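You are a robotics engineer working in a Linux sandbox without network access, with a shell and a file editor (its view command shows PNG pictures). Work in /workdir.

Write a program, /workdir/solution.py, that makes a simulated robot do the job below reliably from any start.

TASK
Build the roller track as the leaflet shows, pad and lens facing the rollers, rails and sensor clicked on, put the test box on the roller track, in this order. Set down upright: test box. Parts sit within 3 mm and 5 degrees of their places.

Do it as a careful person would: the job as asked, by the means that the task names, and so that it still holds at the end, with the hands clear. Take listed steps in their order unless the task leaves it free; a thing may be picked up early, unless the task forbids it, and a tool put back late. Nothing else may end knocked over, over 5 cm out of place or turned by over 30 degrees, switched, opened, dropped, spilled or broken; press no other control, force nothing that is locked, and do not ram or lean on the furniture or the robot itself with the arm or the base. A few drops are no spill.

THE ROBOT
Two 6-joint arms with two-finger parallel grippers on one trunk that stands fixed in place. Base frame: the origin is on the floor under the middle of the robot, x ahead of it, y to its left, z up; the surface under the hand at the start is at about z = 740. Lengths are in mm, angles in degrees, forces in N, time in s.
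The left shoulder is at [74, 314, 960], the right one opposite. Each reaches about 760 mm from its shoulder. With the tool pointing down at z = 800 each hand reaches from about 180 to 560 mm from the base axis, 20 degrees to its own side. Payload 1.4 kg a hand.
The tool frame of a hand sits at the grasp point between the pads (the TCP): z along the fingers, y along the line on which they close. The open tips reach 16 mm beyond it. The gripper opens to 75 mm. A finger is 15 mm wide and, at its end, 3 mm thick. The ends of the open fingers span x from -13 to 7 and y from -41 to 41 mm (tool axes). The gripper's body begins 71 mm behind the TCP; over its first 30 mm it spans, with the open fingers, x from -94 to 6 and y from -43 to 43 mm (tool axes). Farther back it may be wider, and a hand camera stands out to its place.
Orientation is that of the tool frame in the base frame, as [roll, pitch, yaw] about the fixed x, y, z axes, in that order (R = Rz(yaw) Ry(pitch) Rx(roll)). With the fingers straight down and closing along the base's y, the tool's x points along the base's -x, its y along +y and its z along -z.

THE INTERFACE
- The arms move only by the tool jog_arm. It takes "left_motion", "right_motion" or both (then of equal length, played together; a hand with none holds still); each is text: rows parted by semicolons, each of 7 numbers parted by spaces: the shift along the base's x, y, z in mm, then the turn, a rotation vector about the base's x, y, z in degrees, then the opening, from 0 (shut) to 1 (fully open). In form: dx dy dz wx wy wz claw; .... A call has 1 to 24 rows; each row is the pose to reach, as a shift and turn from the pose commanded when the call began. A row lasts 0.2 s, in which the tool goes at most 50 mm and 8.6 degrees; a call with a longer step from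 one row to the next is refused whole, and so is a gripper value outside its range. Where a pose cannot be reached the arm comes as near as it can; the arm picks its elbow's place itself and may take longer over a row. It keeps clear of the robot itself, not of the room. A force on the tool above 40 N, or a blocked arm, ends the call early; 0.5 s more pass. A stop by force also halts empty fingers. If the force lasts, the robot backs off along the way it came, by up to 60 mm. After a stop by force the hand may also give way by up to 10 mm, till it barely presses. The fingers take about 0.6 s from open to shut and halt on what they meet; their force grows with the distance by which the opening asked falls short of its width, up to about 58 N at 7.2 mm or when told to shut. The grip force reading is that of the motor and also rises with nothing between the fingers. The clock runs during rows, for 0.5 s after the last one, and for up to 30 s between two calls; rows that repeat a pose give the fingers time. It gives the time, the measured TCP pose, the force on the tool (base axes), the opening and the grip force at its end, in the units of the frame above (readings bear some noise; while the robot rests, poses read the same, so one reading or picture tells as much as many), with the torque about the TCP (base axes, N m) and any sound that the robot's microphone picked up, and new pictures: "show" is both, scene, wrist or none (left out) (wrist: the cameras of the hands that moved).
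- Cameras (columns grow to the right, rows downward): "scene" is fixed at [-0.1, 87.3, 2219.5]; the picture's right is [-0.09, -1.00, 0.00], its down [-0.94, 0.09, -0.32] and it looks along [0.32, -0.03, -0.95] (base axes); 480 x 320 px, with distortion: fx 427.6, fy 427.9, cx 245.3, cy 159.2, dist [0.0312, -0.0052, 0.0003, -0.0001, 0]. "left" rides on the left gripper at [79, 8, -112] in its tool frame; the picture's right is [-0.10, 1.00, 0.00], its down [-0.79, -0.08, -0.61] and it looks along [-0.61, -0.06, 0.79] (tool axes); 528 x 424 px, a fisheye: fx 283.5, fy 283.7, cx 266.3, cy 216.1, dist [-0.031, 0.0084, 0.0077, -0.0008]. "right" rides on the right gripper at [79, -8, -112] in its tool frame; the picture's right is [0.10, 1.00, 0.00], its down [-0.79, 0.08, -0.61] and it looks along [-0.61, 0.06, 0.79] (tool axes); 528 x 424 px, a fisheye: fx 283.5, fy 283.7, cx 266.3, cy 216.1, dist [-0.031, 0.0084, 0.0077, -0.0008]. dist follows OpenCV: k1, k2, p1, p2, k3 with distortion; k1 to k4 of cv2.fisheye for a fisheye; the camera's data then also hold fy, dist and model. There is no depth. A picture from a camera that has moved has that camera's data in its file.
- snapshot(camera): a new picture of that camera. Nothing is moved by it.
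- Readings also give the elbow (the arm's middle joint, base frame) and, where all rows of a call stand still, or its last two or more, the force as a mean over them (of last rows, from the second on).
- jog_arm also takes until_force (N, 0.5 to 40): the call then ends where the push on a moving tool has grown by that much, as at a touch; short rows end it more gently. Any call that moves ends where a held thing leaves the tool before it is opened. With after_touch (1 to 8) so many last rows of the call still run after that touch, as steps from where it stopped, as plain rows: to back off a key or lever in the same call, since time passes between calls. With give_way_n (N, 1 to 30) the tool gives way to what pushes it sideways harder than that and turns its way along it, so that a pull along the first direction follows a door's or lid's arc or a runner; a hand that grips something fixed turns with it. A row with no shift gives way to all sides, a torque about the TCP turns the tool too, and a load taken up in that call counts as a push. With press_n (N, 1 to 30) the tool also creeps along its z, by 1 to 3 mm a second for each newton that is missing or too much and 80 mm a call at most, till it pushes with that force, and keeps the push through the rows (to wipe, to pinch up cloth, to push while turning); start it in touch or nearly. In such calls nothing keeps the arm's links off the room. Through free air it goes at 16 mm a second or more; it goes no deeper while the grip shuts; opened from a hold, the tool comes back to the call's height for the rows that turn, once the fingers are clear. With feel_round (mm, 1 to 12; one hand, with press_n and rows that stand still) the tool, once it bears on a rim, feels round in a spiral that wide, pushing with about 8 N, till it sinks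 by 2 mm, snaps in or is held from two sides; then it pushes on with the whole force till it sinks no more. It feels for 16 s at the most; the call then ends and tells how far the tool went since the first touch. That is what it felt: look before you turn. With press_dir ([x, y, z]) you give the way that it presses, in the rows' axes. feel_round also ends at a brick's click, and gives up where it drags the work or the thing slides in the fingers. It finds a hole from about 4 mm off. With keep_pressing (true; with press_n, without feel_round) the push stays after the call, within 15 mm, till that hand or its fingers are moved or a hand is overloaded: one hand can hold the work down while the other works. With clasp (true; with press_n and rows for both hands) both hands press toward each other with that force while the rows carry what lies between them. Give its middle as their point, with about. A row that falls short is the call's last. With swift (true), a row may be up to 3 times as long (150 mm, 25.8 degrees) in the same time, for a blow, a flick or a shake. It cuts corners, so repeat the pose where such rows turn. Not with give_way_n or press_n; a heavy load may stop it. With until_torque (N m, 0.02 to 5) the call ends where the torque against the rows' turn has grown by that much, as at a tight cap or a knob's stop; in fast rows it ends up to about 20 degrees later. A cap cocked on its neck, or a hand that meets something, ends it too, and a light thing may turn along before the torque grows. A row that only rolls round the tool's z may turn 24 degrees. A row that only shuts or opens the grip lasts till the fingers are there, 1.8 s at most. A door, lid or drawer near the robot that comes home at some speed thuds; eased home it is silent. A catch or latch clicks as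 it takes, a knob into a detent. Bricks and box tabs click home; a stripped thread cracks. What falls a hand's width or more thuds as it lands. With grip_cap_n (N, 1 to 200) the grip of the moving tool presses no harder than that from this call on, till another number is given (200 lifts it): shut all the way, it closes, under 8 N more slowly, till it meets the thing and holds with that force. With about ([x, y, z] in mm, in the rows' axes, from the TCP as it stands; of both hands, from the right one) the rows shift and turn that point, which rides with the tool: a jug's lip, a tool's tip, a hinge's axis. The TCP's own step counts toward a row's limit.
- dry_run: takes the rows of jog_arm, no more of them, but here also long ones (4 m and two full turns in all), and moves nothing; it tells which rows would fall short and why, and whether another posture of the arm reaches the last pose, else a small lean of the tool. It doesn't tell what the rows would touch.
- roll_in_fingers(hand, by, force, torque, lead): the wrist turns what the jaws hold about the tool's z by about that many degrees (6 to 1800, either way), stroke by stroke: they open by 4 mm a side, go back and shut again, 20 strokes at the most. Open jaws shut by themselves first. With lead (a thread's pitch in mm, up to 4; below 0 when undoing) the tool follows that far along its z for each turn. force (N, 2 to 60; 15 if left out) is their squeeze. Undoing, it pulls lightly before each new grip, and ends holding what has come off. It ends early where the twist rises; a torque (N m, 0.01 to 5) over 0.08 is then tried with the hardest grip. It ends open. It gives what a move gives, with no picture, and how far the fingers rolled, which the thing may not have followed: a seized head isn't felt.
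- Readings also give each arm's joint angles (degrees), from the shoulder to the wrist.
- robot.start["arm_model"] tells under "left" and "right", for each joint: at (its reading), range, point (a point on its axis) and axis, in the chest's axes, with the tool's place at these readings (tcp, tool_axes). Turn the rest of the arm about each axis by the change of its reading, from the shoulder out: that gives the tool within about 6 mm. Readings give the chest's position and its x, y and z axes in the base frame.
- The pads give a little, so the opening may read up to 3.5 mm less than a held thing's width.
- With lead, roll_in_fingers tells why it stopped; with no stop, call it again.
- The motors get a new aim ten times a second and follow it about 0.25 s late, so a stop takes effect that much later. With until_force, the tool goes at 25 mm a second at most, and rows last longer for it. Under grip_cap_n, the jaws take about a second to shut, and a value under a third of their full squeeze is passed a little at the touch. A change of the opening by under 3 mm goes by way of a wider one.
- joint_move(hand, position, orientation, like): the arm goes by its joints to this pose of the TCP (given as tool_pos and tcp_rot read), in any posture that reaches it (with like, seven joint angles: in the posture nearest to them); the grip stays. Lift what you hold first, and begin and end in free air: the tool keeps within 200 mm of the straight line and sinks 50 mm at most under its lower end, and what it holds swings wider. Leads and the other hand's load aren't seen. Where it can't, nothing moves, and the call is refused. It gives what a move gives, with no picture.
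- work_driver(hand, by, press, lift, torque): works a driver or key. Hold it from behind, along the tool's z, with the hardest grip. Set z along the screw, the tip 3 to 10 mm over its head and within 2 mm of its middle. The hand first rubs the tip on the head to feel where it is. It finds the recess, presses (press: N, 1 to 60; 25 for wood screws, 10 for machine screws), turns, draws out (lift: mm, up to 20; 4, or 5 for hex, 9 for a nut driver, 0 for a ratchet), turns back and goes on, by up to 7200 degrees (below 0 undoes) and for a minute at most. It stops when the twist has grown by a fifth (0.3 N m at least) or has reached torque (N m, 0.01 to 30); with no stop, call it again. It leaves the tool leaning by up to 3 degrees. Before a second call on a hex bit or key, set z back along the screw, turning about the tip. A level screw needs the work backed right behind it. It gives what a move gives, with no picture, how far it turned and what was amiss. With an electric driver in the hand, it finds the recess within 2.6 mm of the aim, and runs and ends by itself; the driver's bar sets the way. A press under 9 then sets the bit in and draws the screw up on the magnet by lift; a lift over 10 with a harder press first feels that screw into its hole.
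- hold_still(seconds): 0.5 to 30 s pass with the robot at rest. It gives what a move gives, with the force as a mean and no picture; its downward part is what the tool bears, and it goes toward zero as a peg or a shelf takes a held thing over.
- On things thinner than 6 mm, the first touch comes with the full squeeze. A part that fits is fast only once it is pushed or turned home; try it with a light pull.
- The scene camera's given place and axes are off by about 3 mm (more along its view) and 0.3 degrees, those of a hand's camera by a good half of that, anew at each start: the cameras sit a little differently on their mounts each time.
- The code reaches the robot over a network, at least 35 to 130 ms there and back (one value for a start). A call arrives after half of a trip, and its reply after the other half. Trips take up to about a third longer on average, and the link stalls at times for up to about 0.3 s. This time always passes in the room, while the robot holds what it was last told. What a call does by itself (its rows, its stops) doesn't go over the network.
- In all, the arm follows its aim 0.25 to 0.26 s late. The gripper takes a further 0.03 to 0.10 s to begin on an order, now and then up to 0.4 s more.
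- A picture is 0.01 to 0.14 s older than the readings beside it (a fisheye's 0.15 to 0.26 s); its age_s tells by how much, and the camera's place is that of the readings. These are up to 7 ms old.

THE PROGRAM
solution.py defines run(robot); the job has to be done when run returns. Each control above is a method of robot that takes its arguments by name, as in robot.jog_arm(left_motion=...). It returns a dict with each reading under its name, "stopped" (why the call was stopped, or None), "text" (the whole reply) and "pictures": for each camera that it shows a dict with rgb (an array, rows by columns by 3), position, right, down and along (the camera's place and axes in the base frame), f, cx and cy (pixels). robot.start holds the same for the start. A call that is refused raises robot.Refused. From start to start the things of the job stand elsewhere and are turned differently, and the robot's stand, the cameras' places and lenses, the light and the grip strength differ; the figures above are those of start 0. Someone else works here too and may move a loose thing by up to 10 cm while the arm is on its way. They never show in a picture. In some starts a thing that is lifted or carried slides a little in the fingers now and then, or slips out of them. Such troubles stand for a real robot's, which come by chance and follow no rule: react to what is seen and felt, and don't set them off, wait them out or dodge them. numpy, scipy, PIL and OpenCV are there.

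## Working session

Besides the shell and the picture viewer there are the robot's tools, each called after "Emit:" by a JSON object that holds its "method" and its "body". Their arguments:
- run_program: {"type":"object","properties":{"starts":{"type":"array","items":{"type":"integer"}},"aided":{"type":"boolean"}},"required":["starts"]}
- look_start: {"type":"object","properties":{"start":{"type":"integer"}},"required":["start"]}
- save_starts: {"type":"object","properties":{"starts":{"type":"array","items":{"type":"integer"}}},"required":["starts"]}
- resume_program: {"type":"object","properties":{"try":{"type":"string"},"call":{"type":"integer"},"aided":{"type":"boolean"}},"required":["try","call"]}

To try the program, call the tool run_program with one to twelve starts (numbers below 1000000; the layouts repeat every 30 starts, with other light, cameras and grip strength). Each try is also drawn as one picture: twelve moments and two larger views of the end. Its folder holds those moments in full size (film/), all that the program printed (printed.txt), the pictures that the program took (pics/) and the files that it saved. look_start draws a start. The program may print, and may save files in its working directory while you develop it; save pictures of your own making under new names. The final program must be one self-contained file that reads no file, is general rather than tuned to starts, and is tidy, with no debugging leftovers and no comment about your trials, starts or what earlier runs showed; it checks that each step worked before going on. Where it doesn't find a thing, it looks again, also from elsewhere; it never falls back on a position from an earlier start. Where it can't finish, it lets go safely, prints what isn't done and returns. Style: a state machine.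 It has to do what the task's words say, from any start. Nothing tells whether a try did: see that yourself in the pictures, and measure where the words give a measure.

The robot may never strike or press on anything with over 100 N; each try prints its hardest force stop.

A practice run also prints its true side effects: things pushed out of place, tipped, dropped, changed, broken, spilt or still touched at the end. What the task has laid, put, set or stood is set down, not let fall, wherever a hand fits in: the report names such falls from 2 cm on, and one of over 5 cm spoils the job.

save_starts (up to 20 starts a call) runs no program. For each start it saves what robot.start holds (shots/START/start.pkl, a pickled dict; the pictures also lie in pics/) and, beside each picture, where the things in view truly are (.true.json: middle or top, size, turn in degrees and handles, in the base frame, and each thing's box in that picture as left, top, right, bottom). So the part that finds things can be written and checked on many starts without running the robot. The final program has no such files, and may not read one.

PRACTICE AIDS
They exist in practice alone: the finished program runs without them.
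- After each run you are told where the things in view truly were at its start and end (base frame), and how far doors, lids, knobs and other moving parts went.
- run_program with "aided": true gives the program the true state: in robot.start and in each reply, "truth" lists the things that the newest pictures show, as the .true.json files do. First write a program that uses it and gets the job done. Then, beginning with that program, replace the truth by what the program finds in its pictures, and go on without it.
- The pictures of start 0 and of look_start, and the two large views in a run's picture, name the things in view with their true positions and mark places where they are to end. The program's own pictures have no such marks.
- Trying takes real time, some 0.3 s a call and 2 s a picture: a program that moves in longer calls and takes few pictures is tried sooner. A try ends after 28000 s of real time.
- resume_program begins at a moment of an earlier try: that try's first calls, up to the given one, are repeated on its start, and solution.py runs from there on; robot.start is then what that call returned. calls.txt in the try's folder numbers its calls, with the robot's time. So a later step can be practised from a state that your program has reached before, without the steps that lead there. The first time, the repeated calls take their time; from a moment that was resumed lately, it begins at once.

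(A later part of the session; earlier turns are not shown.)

Emit:
{"method": "run_program", "body": {"starts": [3,8,12,20,22,28], "aided": true}}

```text
start 3: the program ran to its end; ended at 91 s after 49 calls; force stops 0; side effects: track rail is still touched; picture: runs/011_start3/film.png
truly, at the start (base frame, mm): track roller middle [276.0, 257.0, 766.0], turned -173.0 degrees; track roller middle [318.0, 261.0, 766.0], turned -173.0 degrees; track roller middle [401.0, 271.0, 766.0], turned -173.0 degrees; track roller middle [443.0, 276.0, 766.0], turned -173.0 degrees; track roller middle [484.0, 281.0, 766.0], turned -173.0 degrees; brake roller middle [359.0, 266.0, 766.0], turned -173.0 degrees; track roller middle [526.0, 285.0, 766.0], turned -173.0 degrees; end stop middle [559.0, -302.0, 771.0], turned -64.0 degrees; guide rail middle [248.0, -70.0, 753.0], turned 73.0 degrees; guide rail middle [316.0, 148.0, 753.0], turned 178.0 degrees; photo sensor middle [278.0, -421.0, 765.0], turned 57.0 degrees; test box middle [265.0, -296.0, 775.0], turned 163.0 degrees; roller track top [405.0, -41.0, 796.0], turned -90.0 degrees; roller cradle middle [400.0, 271.0, 754.0], turned -83.0 degrees
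truly, at the end (base frame, mm): track roller middle [276.0, 257.0, 766.0], turned -173.0 degrees; track roller middle [318.0, 261.0, 766.0], turned -173.0 degrees; track roller middle [401.0, 271.0, 766.0], turned -173.0 degrees; track roller middle [443.0, 276.0, 766.0], turned -173.0 degrees; track roller middle [484.0, 281.0, 766.0], turned -173.0 degrees; brake roller middle [359.0, 266.0, 766.0], turned -173.0 degrees; track roller middle [526.0, 285.0, 766.0], turned -173.0 degrees; end stop middle [559.0, -302.0, 771.0], turned -64.0 degrees; guide rail middle [472.0, -41.0, 811.0], turned 90.0 degrees; guide rail middle [316.0, 148.0, 753.0], turned 178.0 degrees; photo sensor middle [278.0, -421.0, 765.0], turned 57.0 degrees; test box middle [265.0, -296.0, 775.0], turned 163.0 degrees; roller track top [405.0, -41.0, 796.0], turned -90.0 degrees; leaflet middle [740.0, -25.0, 873.0], turned -82.0 degrees; roller cradle middle [400.0, 271.0, 754.0], turned -83.0 degrees

start 8: the program ran to its end; ended at 111 s after 67 calls; force stops 0; side effects: track rail is still touched; picture: runs/011_start8/film.png
truly, at the start (base frame, mm): track roller middle [293.0, 257.0, 766.0], turned 172.0 degrees; track roller middle [334.0, 251.0, 766.0], turned 172.0 degrees; track roller middle [418.0, 240.0, 766.0], turned 172.0 degrees; track roller middle [459.0, 235.0, 766.0], turned 172.0 degrees; track roller middle [501.0, 229.0, 766.0], turned 172.0 degrees; brake roller middle [376.0, 246.0, 766.0], turned 172.0 degrees; track roller middle [543.0, 224.0, 766.0], turned 172.0 degrees; end stop middle [301.0, -364.0, 771.0], turned -12.0 degrees; guide rail middle [242.0, -46.0, 753.0], turned 87.0 degrees; guide rail middle [293.0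, -18.0, 753.0], turned -87.0 degrees; photo sensor middle [565.0, -260.0, 765.0], turned -38.0 degrees; test box middle [413.0, -504.0, 775.0], turned -46.0 degrees; roller track top [455.0, -41.0, 796.0], turned -90.0 degrees; roller cradle middle [417.0, 241.0, 754.0], turned -98.0 degrees
truly, at the end (base frame, mm): track roller middle [293.0, 257.0, 766.0], turned 172.0 degrees; track roller middle [334.0, 251.0, 766.0], turned 172.0 degrees; track roller middle [418.0, 240.0, 766.0], turned 172.0 degrees; track roller middle [459.0, 235.0, 766.0], turned 172.0 degrees; track roller middle [501.0, 229.0, 766.0], turned 172.0 degrees; brake roller middle [376.0, 246.0, 766.0], turned 172.0 degrees; track roller middle [543.0, 224.0, 766.0], turned 172.0 degrees; end stop middle [301.0, -364.0, 771.0], turned -12.0 degrees; guide rail middle [242.0, -46.0, 753.0], turned 87.0 degrees; guide rail middle [522.0, -41.0, 811.0], turned -90.0 degrees; photo sensor middle [565.0, -260.0, 765.0], turned -38.0 degrees; test box middle [413.0, -504.0, 775.0], turned -46.0 degrees; roller track top [455.0, -41.0, 796.0], turned -90.0 degrees; leaflet middle [791.0, -70.0, 873.0], turned -84.0 degrees; roller cradle middle [417.0, 241.0, 754.0], turned -98.0 degrees

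start 12: the program ran to its end; ended at 90 s after 56 calls; force stops 1, the hardest at 40 N; side effects: track rail is still touched; picture: runs/011_start12/film.png
truly, at the start (base frame, mm): track roller middle [323.0, 171.0, 766.0], turned -180.0 degrees; track roller middle [365.0, 171.0, 766.0], turned -180.0 degrees; track roller middle [449.0, 171.0, 766.0], turned -180.0 degrees; track roller middle [491.0, 172.0, 766.0], turned -180.0 degrees; track roller middle [533.0, 172.0, 766.0], turned -180.0 degrees; brake roller middle [407.0, 171.0, 766.0], turned -180.0 degrees; track roller middle [575.0, 172.0, 766.0], turned -180.0 degrees; end stop middle [275.0, -497.0, 771.0], turned 144.0 degrees; guide rail middle [281.0, -69.0, 753.0], turned 73.0 degrees; guide rail middle [378.0, -387.0, 753.0], turned -177.0 degrees; photo sensor middle [671.0, -290.0, 765.0], turned -42.0 degrees; test box middle [466.0, -516.0, 775.0], turned 20.0 degrees; roller track top [455.0, -141.0, 796.0], turned -90.0 degrees; roller cradle middle [449.0, 171.0, 754.0], turned -90.0 degrees
truly, at the end (base frame, mm): track roller middle [323.0, 171.0, 766.0], turned -180.0 degrees; track roller middle [365.0, 171.0, 766.0], turned -180.0 degrees; track roller middle [449.0, 171.0, 766.0], turned -180.0 degrees; track roller middle [491.0, 172.0, 766.0], turned -180.0 degrees; track roller middle [533.0, 172.0, 766.0], turned -180.0 degrees; brake roller middle [407.0, 171.0, 766.0], turned -180.0 degrees; track roller middle [575.0, 172.0, 766.0], turned -180.0 degrees; end stop middle [275.0, -497.0, 771.0], turned 144.0 degrees; guide rail middle [281.0, -69.0, 753.0], turned 73.0 degrees; guide rail middle [519.0, -145.0, 825.0], turned -90.0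 degrees; photo sensor middle [671.0, -290.0, 765.0], turned -42.0 degrees; test box middle [466.0, -516.0, 775.0], turned 20.0 degrees; roller track top [455.0, -141.0, 796.0], turned -90.0 degrees; leaflet middle [746.0, -27.0, 873.0], turned -83.0 degrees; roller cradle middle [449.0, 171.0, 754.0], turned -90.0 degrees
set_down: the right arm stopped: stopped in row 3 (right hand): the force on the tool passed its limit at 40 N (the readings are from after the stop); the commanded pose is now the measured one

start 20: the program ran to its end; ended at 110 s after 69 calls; force stops 0; side effects: track rail is still touched; picture: runs/011_start20/film.png
truly, at the start (base frame, mm): track roller middle [298.0, 452.0, 766.0], turned 155.0 degrees; track roller middle [336.0, 434.0, 766.0], turned 155.0 degrees; track roller middle [412.0, 398.0, 766.0], turned 155.0 degrees; track roller middle [450.0, 381.0, 766.0], turned 155.0 degrees; track roller middle [489.0, 363.0, 766.0], turned 155.0 degrees; brake roller middle [374.0, 416.0, 766.0], turned 155.0 degrees; track roller middle [527.0, 345.0, 766.0], turned 155.0 degrees; end stop middle [445.0, -366.0, 771.0], turned 127.0 degrees; guide rail middle [227.0, 69.0, 753.0], turned 92.0 degrees; guide rail middle [290.0, 92.0, 753.0], turned -100.0 degrees; photo sensor middle [262.0, -323.0, 765.0], turned 90.0 degrees; test box middle [433.0, -242.0, 775.0], turned 170.0 degrees; roller track top [455.0, 59.0, 796.0], turned -90.0 degrees; roller cradle middle [412.0, 399.0, 754.0], turned -115.0 degrees
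truly, at the end (base frame, mm): track roller middle [298.0, 452.0, 766.0], turned 155.0 degrees; track roller middle [412.0, 398.0, 766.0], turned 155.0 degrees; track roller middle [450.0, 381.0, 766.0], turned 155.0 degrees; track roller middle [489.0, 363.0, 766.0], turned 155.0 degrees; track roller middle [527.0, 345.0, 766.0], turned 155.0 degrees; end stop middle [445.0, -366.0, 771.0], turned 127.0 degrees; guide rail middle [227.0, 69.0, 753.0], turned 92.0 degrees; guide rail middle [522.0, 59.0, 811.0], turned -90.0 degrees; photo sensor middle [262.0, -323.0, 765.0], turned 90.0 degrees; test box middle [433.0, -242.0, 775.0], turned 170.0 degrees; roller track top [455.0, 59.0, 796.0], turned -90.0 degrees; leaflet middle [792.0, 1.0, 873.0], turned -80.0 degrees; roller cradle middle [412.0, 399.0, 754.0], turned -115.0 degrees

start 22: the program ran to its end; ended at 125 s after 74 calls; force stops 0; side effects: track rail is still touched; picture: runs/011_start22/film.png
truly, at the start (base frame, mm): track roller middle [289.0, 126.0, 766.0], turned -161.0 degrees; track roller middle [329.0, 139.0, 766.0], turned -161.0 degrees; track roller middle [408.0, 167.0, 766.0], turned -161.0 degrees; track roller middle [448.0, 181.0, 766.0], turned -161.0 degrees; track roller middle [488.0, 194.0, 766.0], turned -161.0 degrees; brake roller middle [369.0, 153.0, 766.0], turned -161.0 degrees; track roller middle [528.0, 208.0, 766.0], turned -161.0 degrees; end stop middle [312.0, -541.0, 771.0], turned 150.0 degrees; guide rail middle [250.0, -143.0, 753.0], turned -87.0 degrees; guide rail middle [329.0, -185.0, 753.0], turned -85.0 degrees; photo sensor middle [579.0, -163.0, 765.0], turned -131.0 degrees; test box middle [429.0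, -521.0, 775.0], turned 113.0 degrees; roller track top [455.0, -141.0, 796.0], turned -90.0 degrees; roller cradle middle [408.0, 167.0, 754.0], turned -71.0 degrees
truly, at the end (base frame, mm): track roller middle [289.0, 126.0, 766.0], turned -161.0 degrees; track roller middle [329.0, 139.0, 766.0], turned -161.0 degrees; track roller middle [408.0, 167.0, 766.0], turned -161.0 degrees; track roller middle [448.0, 181.0, 766.0], turned -161.0 degrees; track roller middle [488.0, 194.0, 766.0], turned -161.0 degrees; brake roller middle [369.0, 153.0, 766.0], turned -161.0 degrees; track roller middle [528.0, 208.0, 766.0], turned -161.0 degrees; end stop middle [312.0, -541.0, 771.0], turned 150.0 degrees; guide rail middle [250.0, -143.0, 753.0], turned -87.0 degrees; guide rail middle [522.0, -141.0, 811.0], turned -90.0 degrees; photo sensor middle [579.0, -163.0, 765.0], turned -131.0 degrees; test box middle [429.0, -521.0, 775.0], turned 113.0 degrees; roller track top [455.0, -141.0, 796.0], turned -90.0 degrees; leaflet middle [776.0, -95.0, 873.0], turned -98.0 degrees; roller cradle middle [408.0, 167.0, 754.0], turned -71.0 degrees

start 28: the program ran to its end; ended at 22 s after 8 calls; force stops 0; side effects: none; picture: runs/011_start28/film.png
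truly, at the start (base frame, mm): track roller middle [327.0, 342.0, 766.0], turned -160.0 degrees; track roller middle [366.0, 356.0, 766.0], turned -160.0 degrees; track roller middle [445.0, 384.0, 766.0], turned -160.0 degrees; track roller middle [485.0, 398.0, 766.0], turned -160.0 degrees; track roller middle [524.0, 412.0, 766.0], turned -160.0 degrees; brake roller middle [406.0, 370.0, 766.0], turned -160.0 degrees; track roller middle [564.0, 426.0, 766.0], turned -160.0 degrees; end stop middle [352.0, -330.0, 771.0], turned 109.0 degrees; guide rail middle [274.0, 46.0, 753.0], turned 86.0 degrees; guide rail middle [480.0, -216.0, 753.0], turned -12.0 degrees; photo sensor middle [448.0, 114.0, 765.0], turned 170.0 degrees; test box middle [570.0, -329.0, 775.0], turned 4.0 degrees; roller track top [455.0, 59.0, 796.0], turned -90.0 degrees; roller cradle middle [445.0, 384.0, 754.0], turned -70.0 degrees
truly, at the end (base frame, mm): track roller middle [327.0, 342.0, 766.0], turned -160.0 degrees; track roller middle [366.0, 356.0, 766.0], turned -160.0 degrees; track roller middle [445.0, 384.0, 766.0], turned -160.0 degrees; track roller middle [485.0, 398.0, 766.0], turned -160.0 degrees; track roller middle [524.0, 412.0, 766.0], turned -160.0 degrees; brake roller middle [406.0, 370.0, 766.0], turned -160.0 degrees; track roller middle [564.0, 426.0, 766.0], turned -160.0 degrees; end stop middle [352.0, -330.0, 771.0], turned 109.0 degrees; guide rail middle [274.0, 46.0, 753.0], turned 86.0 degrees; guide rail middle [480.0, -216.0, 753.0], turned -12.0 degrees; photo sensor middle [448.0, 114.0, 765.0], turned 170.0 degrees; test box middle [570.0, -329.0, 775.0], turned 4.0 degrees; roller track top [455.0, 59.0, 796.0], turned -90.0 degrees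; roller cradle middle [445.0, 384.0, 754.0], turned -70.0 degrees; leaflet middle [765.0, 33.0, 873.0], turned -98.0 degrees
CRASH
```

```bash
cd /workdir/runs; for f in 011*; do ls -l --time-style=full-iso $f/solution.py | cut -c45-; grep -v -e 'fit n' -e 'STATE [cgbsr]' $f/log.txt | cut -c7-140; done
```

```text
:13:32.917689603 +0000 011_start12/solution.py
  22s c8 p2 STATE approach guide rail right seat [ 378. -387.  753.] [ 522. -141.  811.] grasp [-30.   0.   8.] [ 0.1  0.  -1. ]
  62s c22 p7 rub A 0 [-0.9 -0.5  4.8 -0.8  0.2  0.1] IN
  79s c29 p10 rub B 0 [-0.2 -0.5  2.5 -0.2  0.2  0.1] IN
  98s c36 p13 rub C 0 [-0.2 -0.5  0.9 -0.7  0.3  0.1] IN
 117s c43 p16 rub A 0 [-0.2 -0.6  5.8 -0.   0.2  0. ] IN
 136s c50 p19 rub B 0 [-0.9 -1.3  8.3 -0.4  1.   0.6] IN
 148s c56 p21 REPLY stopped in row 3 (right hand): the force on the tool passed its limit at 40 N (the readings are from after the sto
 148s c56 p21 PRINT set_down: the right arm stopped: stopped in row 3 (right hand): the force on the tool passed its limit at 40 N (th
 148s c56 p21 END
:13:02.873223284 +0000 011_start20/solution.py
  26s c8 p2 STATE approach guide rail left seat [290.  92. 753.] [522.  59. 811.] grasp [-30.   0.   8.] [ 0.4  0.  -0.9]
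  67s c24 p8 rub C 0 [-0.2 -0.3  4.2 -0.3 -0.  -0. ] IN
  86s c31 p11 rub A 0 [ 0.1 -0.4  1.  -0.9  0.8 -0. ] IN
 103s c38 p14 rub B 0 [ 0.1 -0.6  3.4 -0.3  0.3  0. ] IN
 124s c45 p17 rub C 0 [ 0.5 -1.   2.1 -0.5  1.3  0.1] IN
 144s c52 p20 rub A 0 [-2.7 -1.4 12.1 -0.2 -0.1  0. ] 
 155s c55 p21 rub A 1 [ 0.4 -0.9  3.3 -0.7  0.4  0. ] IN
 175s c62 p24 rub B 0 [ 0.3 -0.8  1.3 -0.6  0.2  0. ] IN
 179s c64 p25 press 6 [ 0.3 -0.8  0.6 -0.7  0.2  0. ]
 181s c65 p25 REPLY None ['heard: snap']
 183s c66 p26 press 9 [ 0.4 -0.2 -1.7 -0.9  0.1  0. ]
 187s c68 p27 press 12 [ 0.3  0.1 -1.7 -0.6  0.1  0. ]
 188s c69 p27 END
:13:01.750981206 +0000 011_start22/solution.py
  23s c8 p2 STATE approach guide rail right seat [ 329. -185.  753.] [ 522. -141.  811.] grasp [-30.   0.   8.] [ 0.1  0.  -1. ]
  64s c23 p7 rub B 0 [ 3.6  0.9 12.3 -0.2  0.5 -0.7] 
  75s c26 p8 rub B 1 [-0.3 -0.6  6.6 -0.6  0.4 -0. ] IN
  93s c33 p11 rub C 0 [-0.2 -0.6  2.8 -0.1 -0.2  0. ] IN
 112s c40 p14 rub A 0 [ 2.5 -0.9 11.4 -0.1 -0.1 -0. ] 
 124s c43 p15 rub A 1 [-0.  -0.6  3.7 -0.4  0.1  0.1] IN
 145s c50 p18 rub B 0 [-0.1 -0.6  2.3 -0.2 -0.5  0. ] IN
 166s c57 p21 rub C 0 [ 2.   1.3 11.8  0.1  0.1 -0.4] 
 177s c60 p22 rub C 1 [-0.  -0.5  1.3 -0.4  0.2  0.1] IN
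 196s c67 p25 rub A 0 [-0.7 -0.6  0.7 -0.2 -0.7  0.1] IN
 200s c69 p26 press 6 [-0.6 -0.6 -0.7 -0.2 -0.8  0.1]
 201s c70 p26 REPLY None ['heard: snap']
 204s c71 p27 press 9 [-0.4 -0.2 -2.5 -0.4 -0.4  0.1]
 208s c73 p28 press 12 [-0.3  0.2 -2.3 -0.4 -0.2  0. ]
 210s c74 p28 END
:13:02.793178752 +0000 011_start28/solution.py
  25s c8 p2 CRASH Traceback (most recent call last):
 "solution.py", line 1338, in run
y: _run(_Spy(robot))
   ~~~~^^^^^^^^^^^^^
 "solution.py", line 1275, in run
b(robot).run()
~~~~~~~~~~~~^^
 "solution.py", line 1029, in run
ate = state()
 "solution.py", line 1331, in g
turn f(self)
 "solution.py", line 1155, in choose
at = next(seats[0] for kind, seats in leaflet_steps() if kind is blocking[0].kind)
eration

  25s c8 p2 END
:13:03.595714912 +0000 011_start3/solution.py
  27s c8 p2 STATE approach guide rail right seat [248. -70. 753.] [472. -41. 811.] grasp [-30.   0.   8.] [ 0.1  0.  -1. ]
  67s c22 p7 rub A 0 [ 4.1 -1.1 10.5 -0.8 -0.1  0.2] 
  78s c25 p8 rub A 1 [-0.  -1.1  4.9 -0.5  0.2  0.2] IN
  97s c32 p11 rub B 0 [-0.2 -1.   1.6 -0.6 -0.2  0.2] IN
 118s c39 p14 rub C 0 [-1.   0.5  8.6 -0.4  0.5 -0.6] 
 130s c42 p15 rub C 1 [-0.2 -0.9 -0.3 -0.  -0.4  0.2] IN
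 134s c44 p16 press 6 [-0.1 -1.  -3.1 -0.2 -0.7  0.2]
 136s c45 p16 REPLY None ['heard: snap']
 138s c46 p17 press 9 [-0.5 -0.3 -3.4 -0.2 -0.5  0.1]
 143s c48 p18 press 12 [-0.5 -0.1 -2.9 -0.1 -0.2  0.1]
 144s c49 p18 END
:13:34.426996531 +0000 011_start8/solution.py
  25s c8 p2 STATE approach guide rail right seat [293. -18. 753.] [522. -41. 811.] grasp [-45.   0.   8.] [ 0.4  0.  -0.9]
  63s c22 p7 rub C 0 [ 0.1 -0.7  5.2 -0.3 -0.1 -0.1] IN
  80s c29 p10 rub A 0 [-0.  -0.6  5.2 -0.3 -0.4 -0.2] IN
 100s c36 p13 rub B 0 [ 0.1 -0.5  4.5 -0.1 -0.3 -0.2] IN
 119s c43 p16 rub C 0 [ 2.4  2.1 13.7  0.9  0.4 -0.1] 
 131s c46 p17 rub C 1 [ 0.1 -0.7  2.1 -1.3 -0.3 -0.2] IN
 150s c53 p20 rub A 0 [ 0.2 -0.8  5.4  0.  -0.2 -0.1] IN
 167s c60 p23 rub B 0 [-0.  -0.8  3.2 -0.3 -0.2 -0.1] IN
 170s c62 p24 press 6 [-0.3 -0.9  2.2 -0.6 -0.3 -0.1]
 172s c63 p24 REPLY None ['heard: snap']
 174s c64 p25 press 9 [-0.4 -0.7 -0.5 -1.2 -0.1 -0.2]
 178s c66 p26 press 12 [-0.2  0.  -0.9 -1.  -0.1 -0.1]
 179s c67 p26 END
```

```bash
cd /workdir/dev; ls -la . src; wc -l src/*.py; cat build.sh
```

```text
.:
total 160
drwxr-xr-x 3 agent agent  4096 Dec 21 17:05 .
drwxr-xr-x 8 agent agent  4096 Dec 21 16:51 ..
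-rw-r--r-- 1 agent agent   168 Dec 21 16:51 aided.py
-rw-r--r-- 1 agent agent  9613 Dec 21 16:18 all.pkl
-rw-r--r-- 1 agent agent  1586 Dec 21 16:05 base0.py
-rwxr-xr-x 1 agent agent   283 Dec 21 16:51 build.sh
-rw-r--r-- 1 agent agent   738 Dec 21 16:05 e1.py
-rw-r--r-- 1 agent agent  2397 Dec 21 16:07 e2.py
-rw-r--r-- 1 agent agent   696 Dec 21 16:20 e3.py
-rw-r--r-- 1 agent agent  1710 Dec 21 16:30 e4.py
-rw-r--r-- 1 agent agent  2025 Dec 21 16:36 e5.py
-rw-r--r-- 1 agent agent  1354 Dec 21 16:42 e6.py
-rw-r--r-- 1 agent agent  4710 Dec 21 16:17 fitall.py
-rw-r--r-- 1 agent agent  3908 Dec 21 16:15 fitframe.py
-rw-r--r-- 1 agent agent  4640 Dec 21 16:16 frame.pkl
-rw-r--r-- 1 agent agent  3574 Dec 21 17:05 hooks.py
-rw-r--r-- 1 agent agent  1412 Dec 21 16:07 kin.py
-rw-r--r-- 1 agent agent  1137 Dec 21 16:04 kin0.py
-rw-r--r-- 1 agent agent  1512 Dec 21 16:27 leaf.pkl
-rw-r--r-- 1 agent agent   458 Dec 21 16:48 load.py
-rw-r--r-- 1 agent agent  1058 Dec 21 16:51 show.py
drwxr-xr-x 2 agent agent  4096 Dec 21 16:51 src
-rw-r--r-- 1 agent agent   864 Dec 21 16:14 t1.py
-rw-r--r-- 1 agent agent   889 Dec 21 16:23 t2.py
-rw-r--r-- 1 agent agent  1018 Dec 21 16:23 t3.py
-rw-r--r-- 1 agent agent  1894 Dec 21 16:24 t4.py
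-rw-r--r-- 1 agent agent  1209 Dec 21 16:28 t5.py
-rw-r--r-- 1 agent agent  1980 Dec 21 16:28 t6.py
-rw-r--r-- 1 agent agent  1395 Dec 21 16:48 tplan.py
-rw-r--r-- 1 agent agent  1048 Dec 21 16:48 truthsite.py
-rw-r--r-- 1 agent agent  1633 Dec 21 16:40 view.py
-rw-r--r-- 1 agent agent 10934 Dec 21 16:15 vis.py
-rw-r--r-- 1 agent agent  1830 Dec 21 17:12 x1.py

src:
total 84
drwxr-xr-x 2 agent agent  4096 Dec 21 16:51 .
drwxr-xr-x 3 agent agent  4096 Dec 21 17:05 ..
-rw-r--r-- 1 agent agent  6007 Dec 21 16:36 p1_geometry.py
-rw-r--r-- 1 agent agent 13326 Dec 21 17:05 p2_models.py
-rw-r--r-- 1 agent agent  8602 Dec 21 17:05 p3_vision.py
-rw-r--r-- 1 agent agent  6481 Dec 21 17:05 p4_arm.py
-rw-r--r-- 1 agent agent 12614 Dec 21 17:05 p5_planner.py
-rw-r--r-- 1 agent agent 12389 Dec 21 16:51 p7_job.py
  167 src/p1_geometry.py
  251 src/p2_models.py
  173 src/p3_vision.py
  141 src/p4_arm.py
  268 src/p5_planner.py
  275 src/p7_job.py
 1275 total
#!/bin/bash
# build.sh [extra dev files...]; 'final' builds without hooks
cd /workdir/dev
if [ "$1" = final ]; then cat src/p*.py | grep -v '^ *log(' > ../solution.py; else cat src/p*.py hooks.py "$@" > ../solution.py; fi
python3 -m py_compile ../solution.py && wc -l ../solution.py
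```

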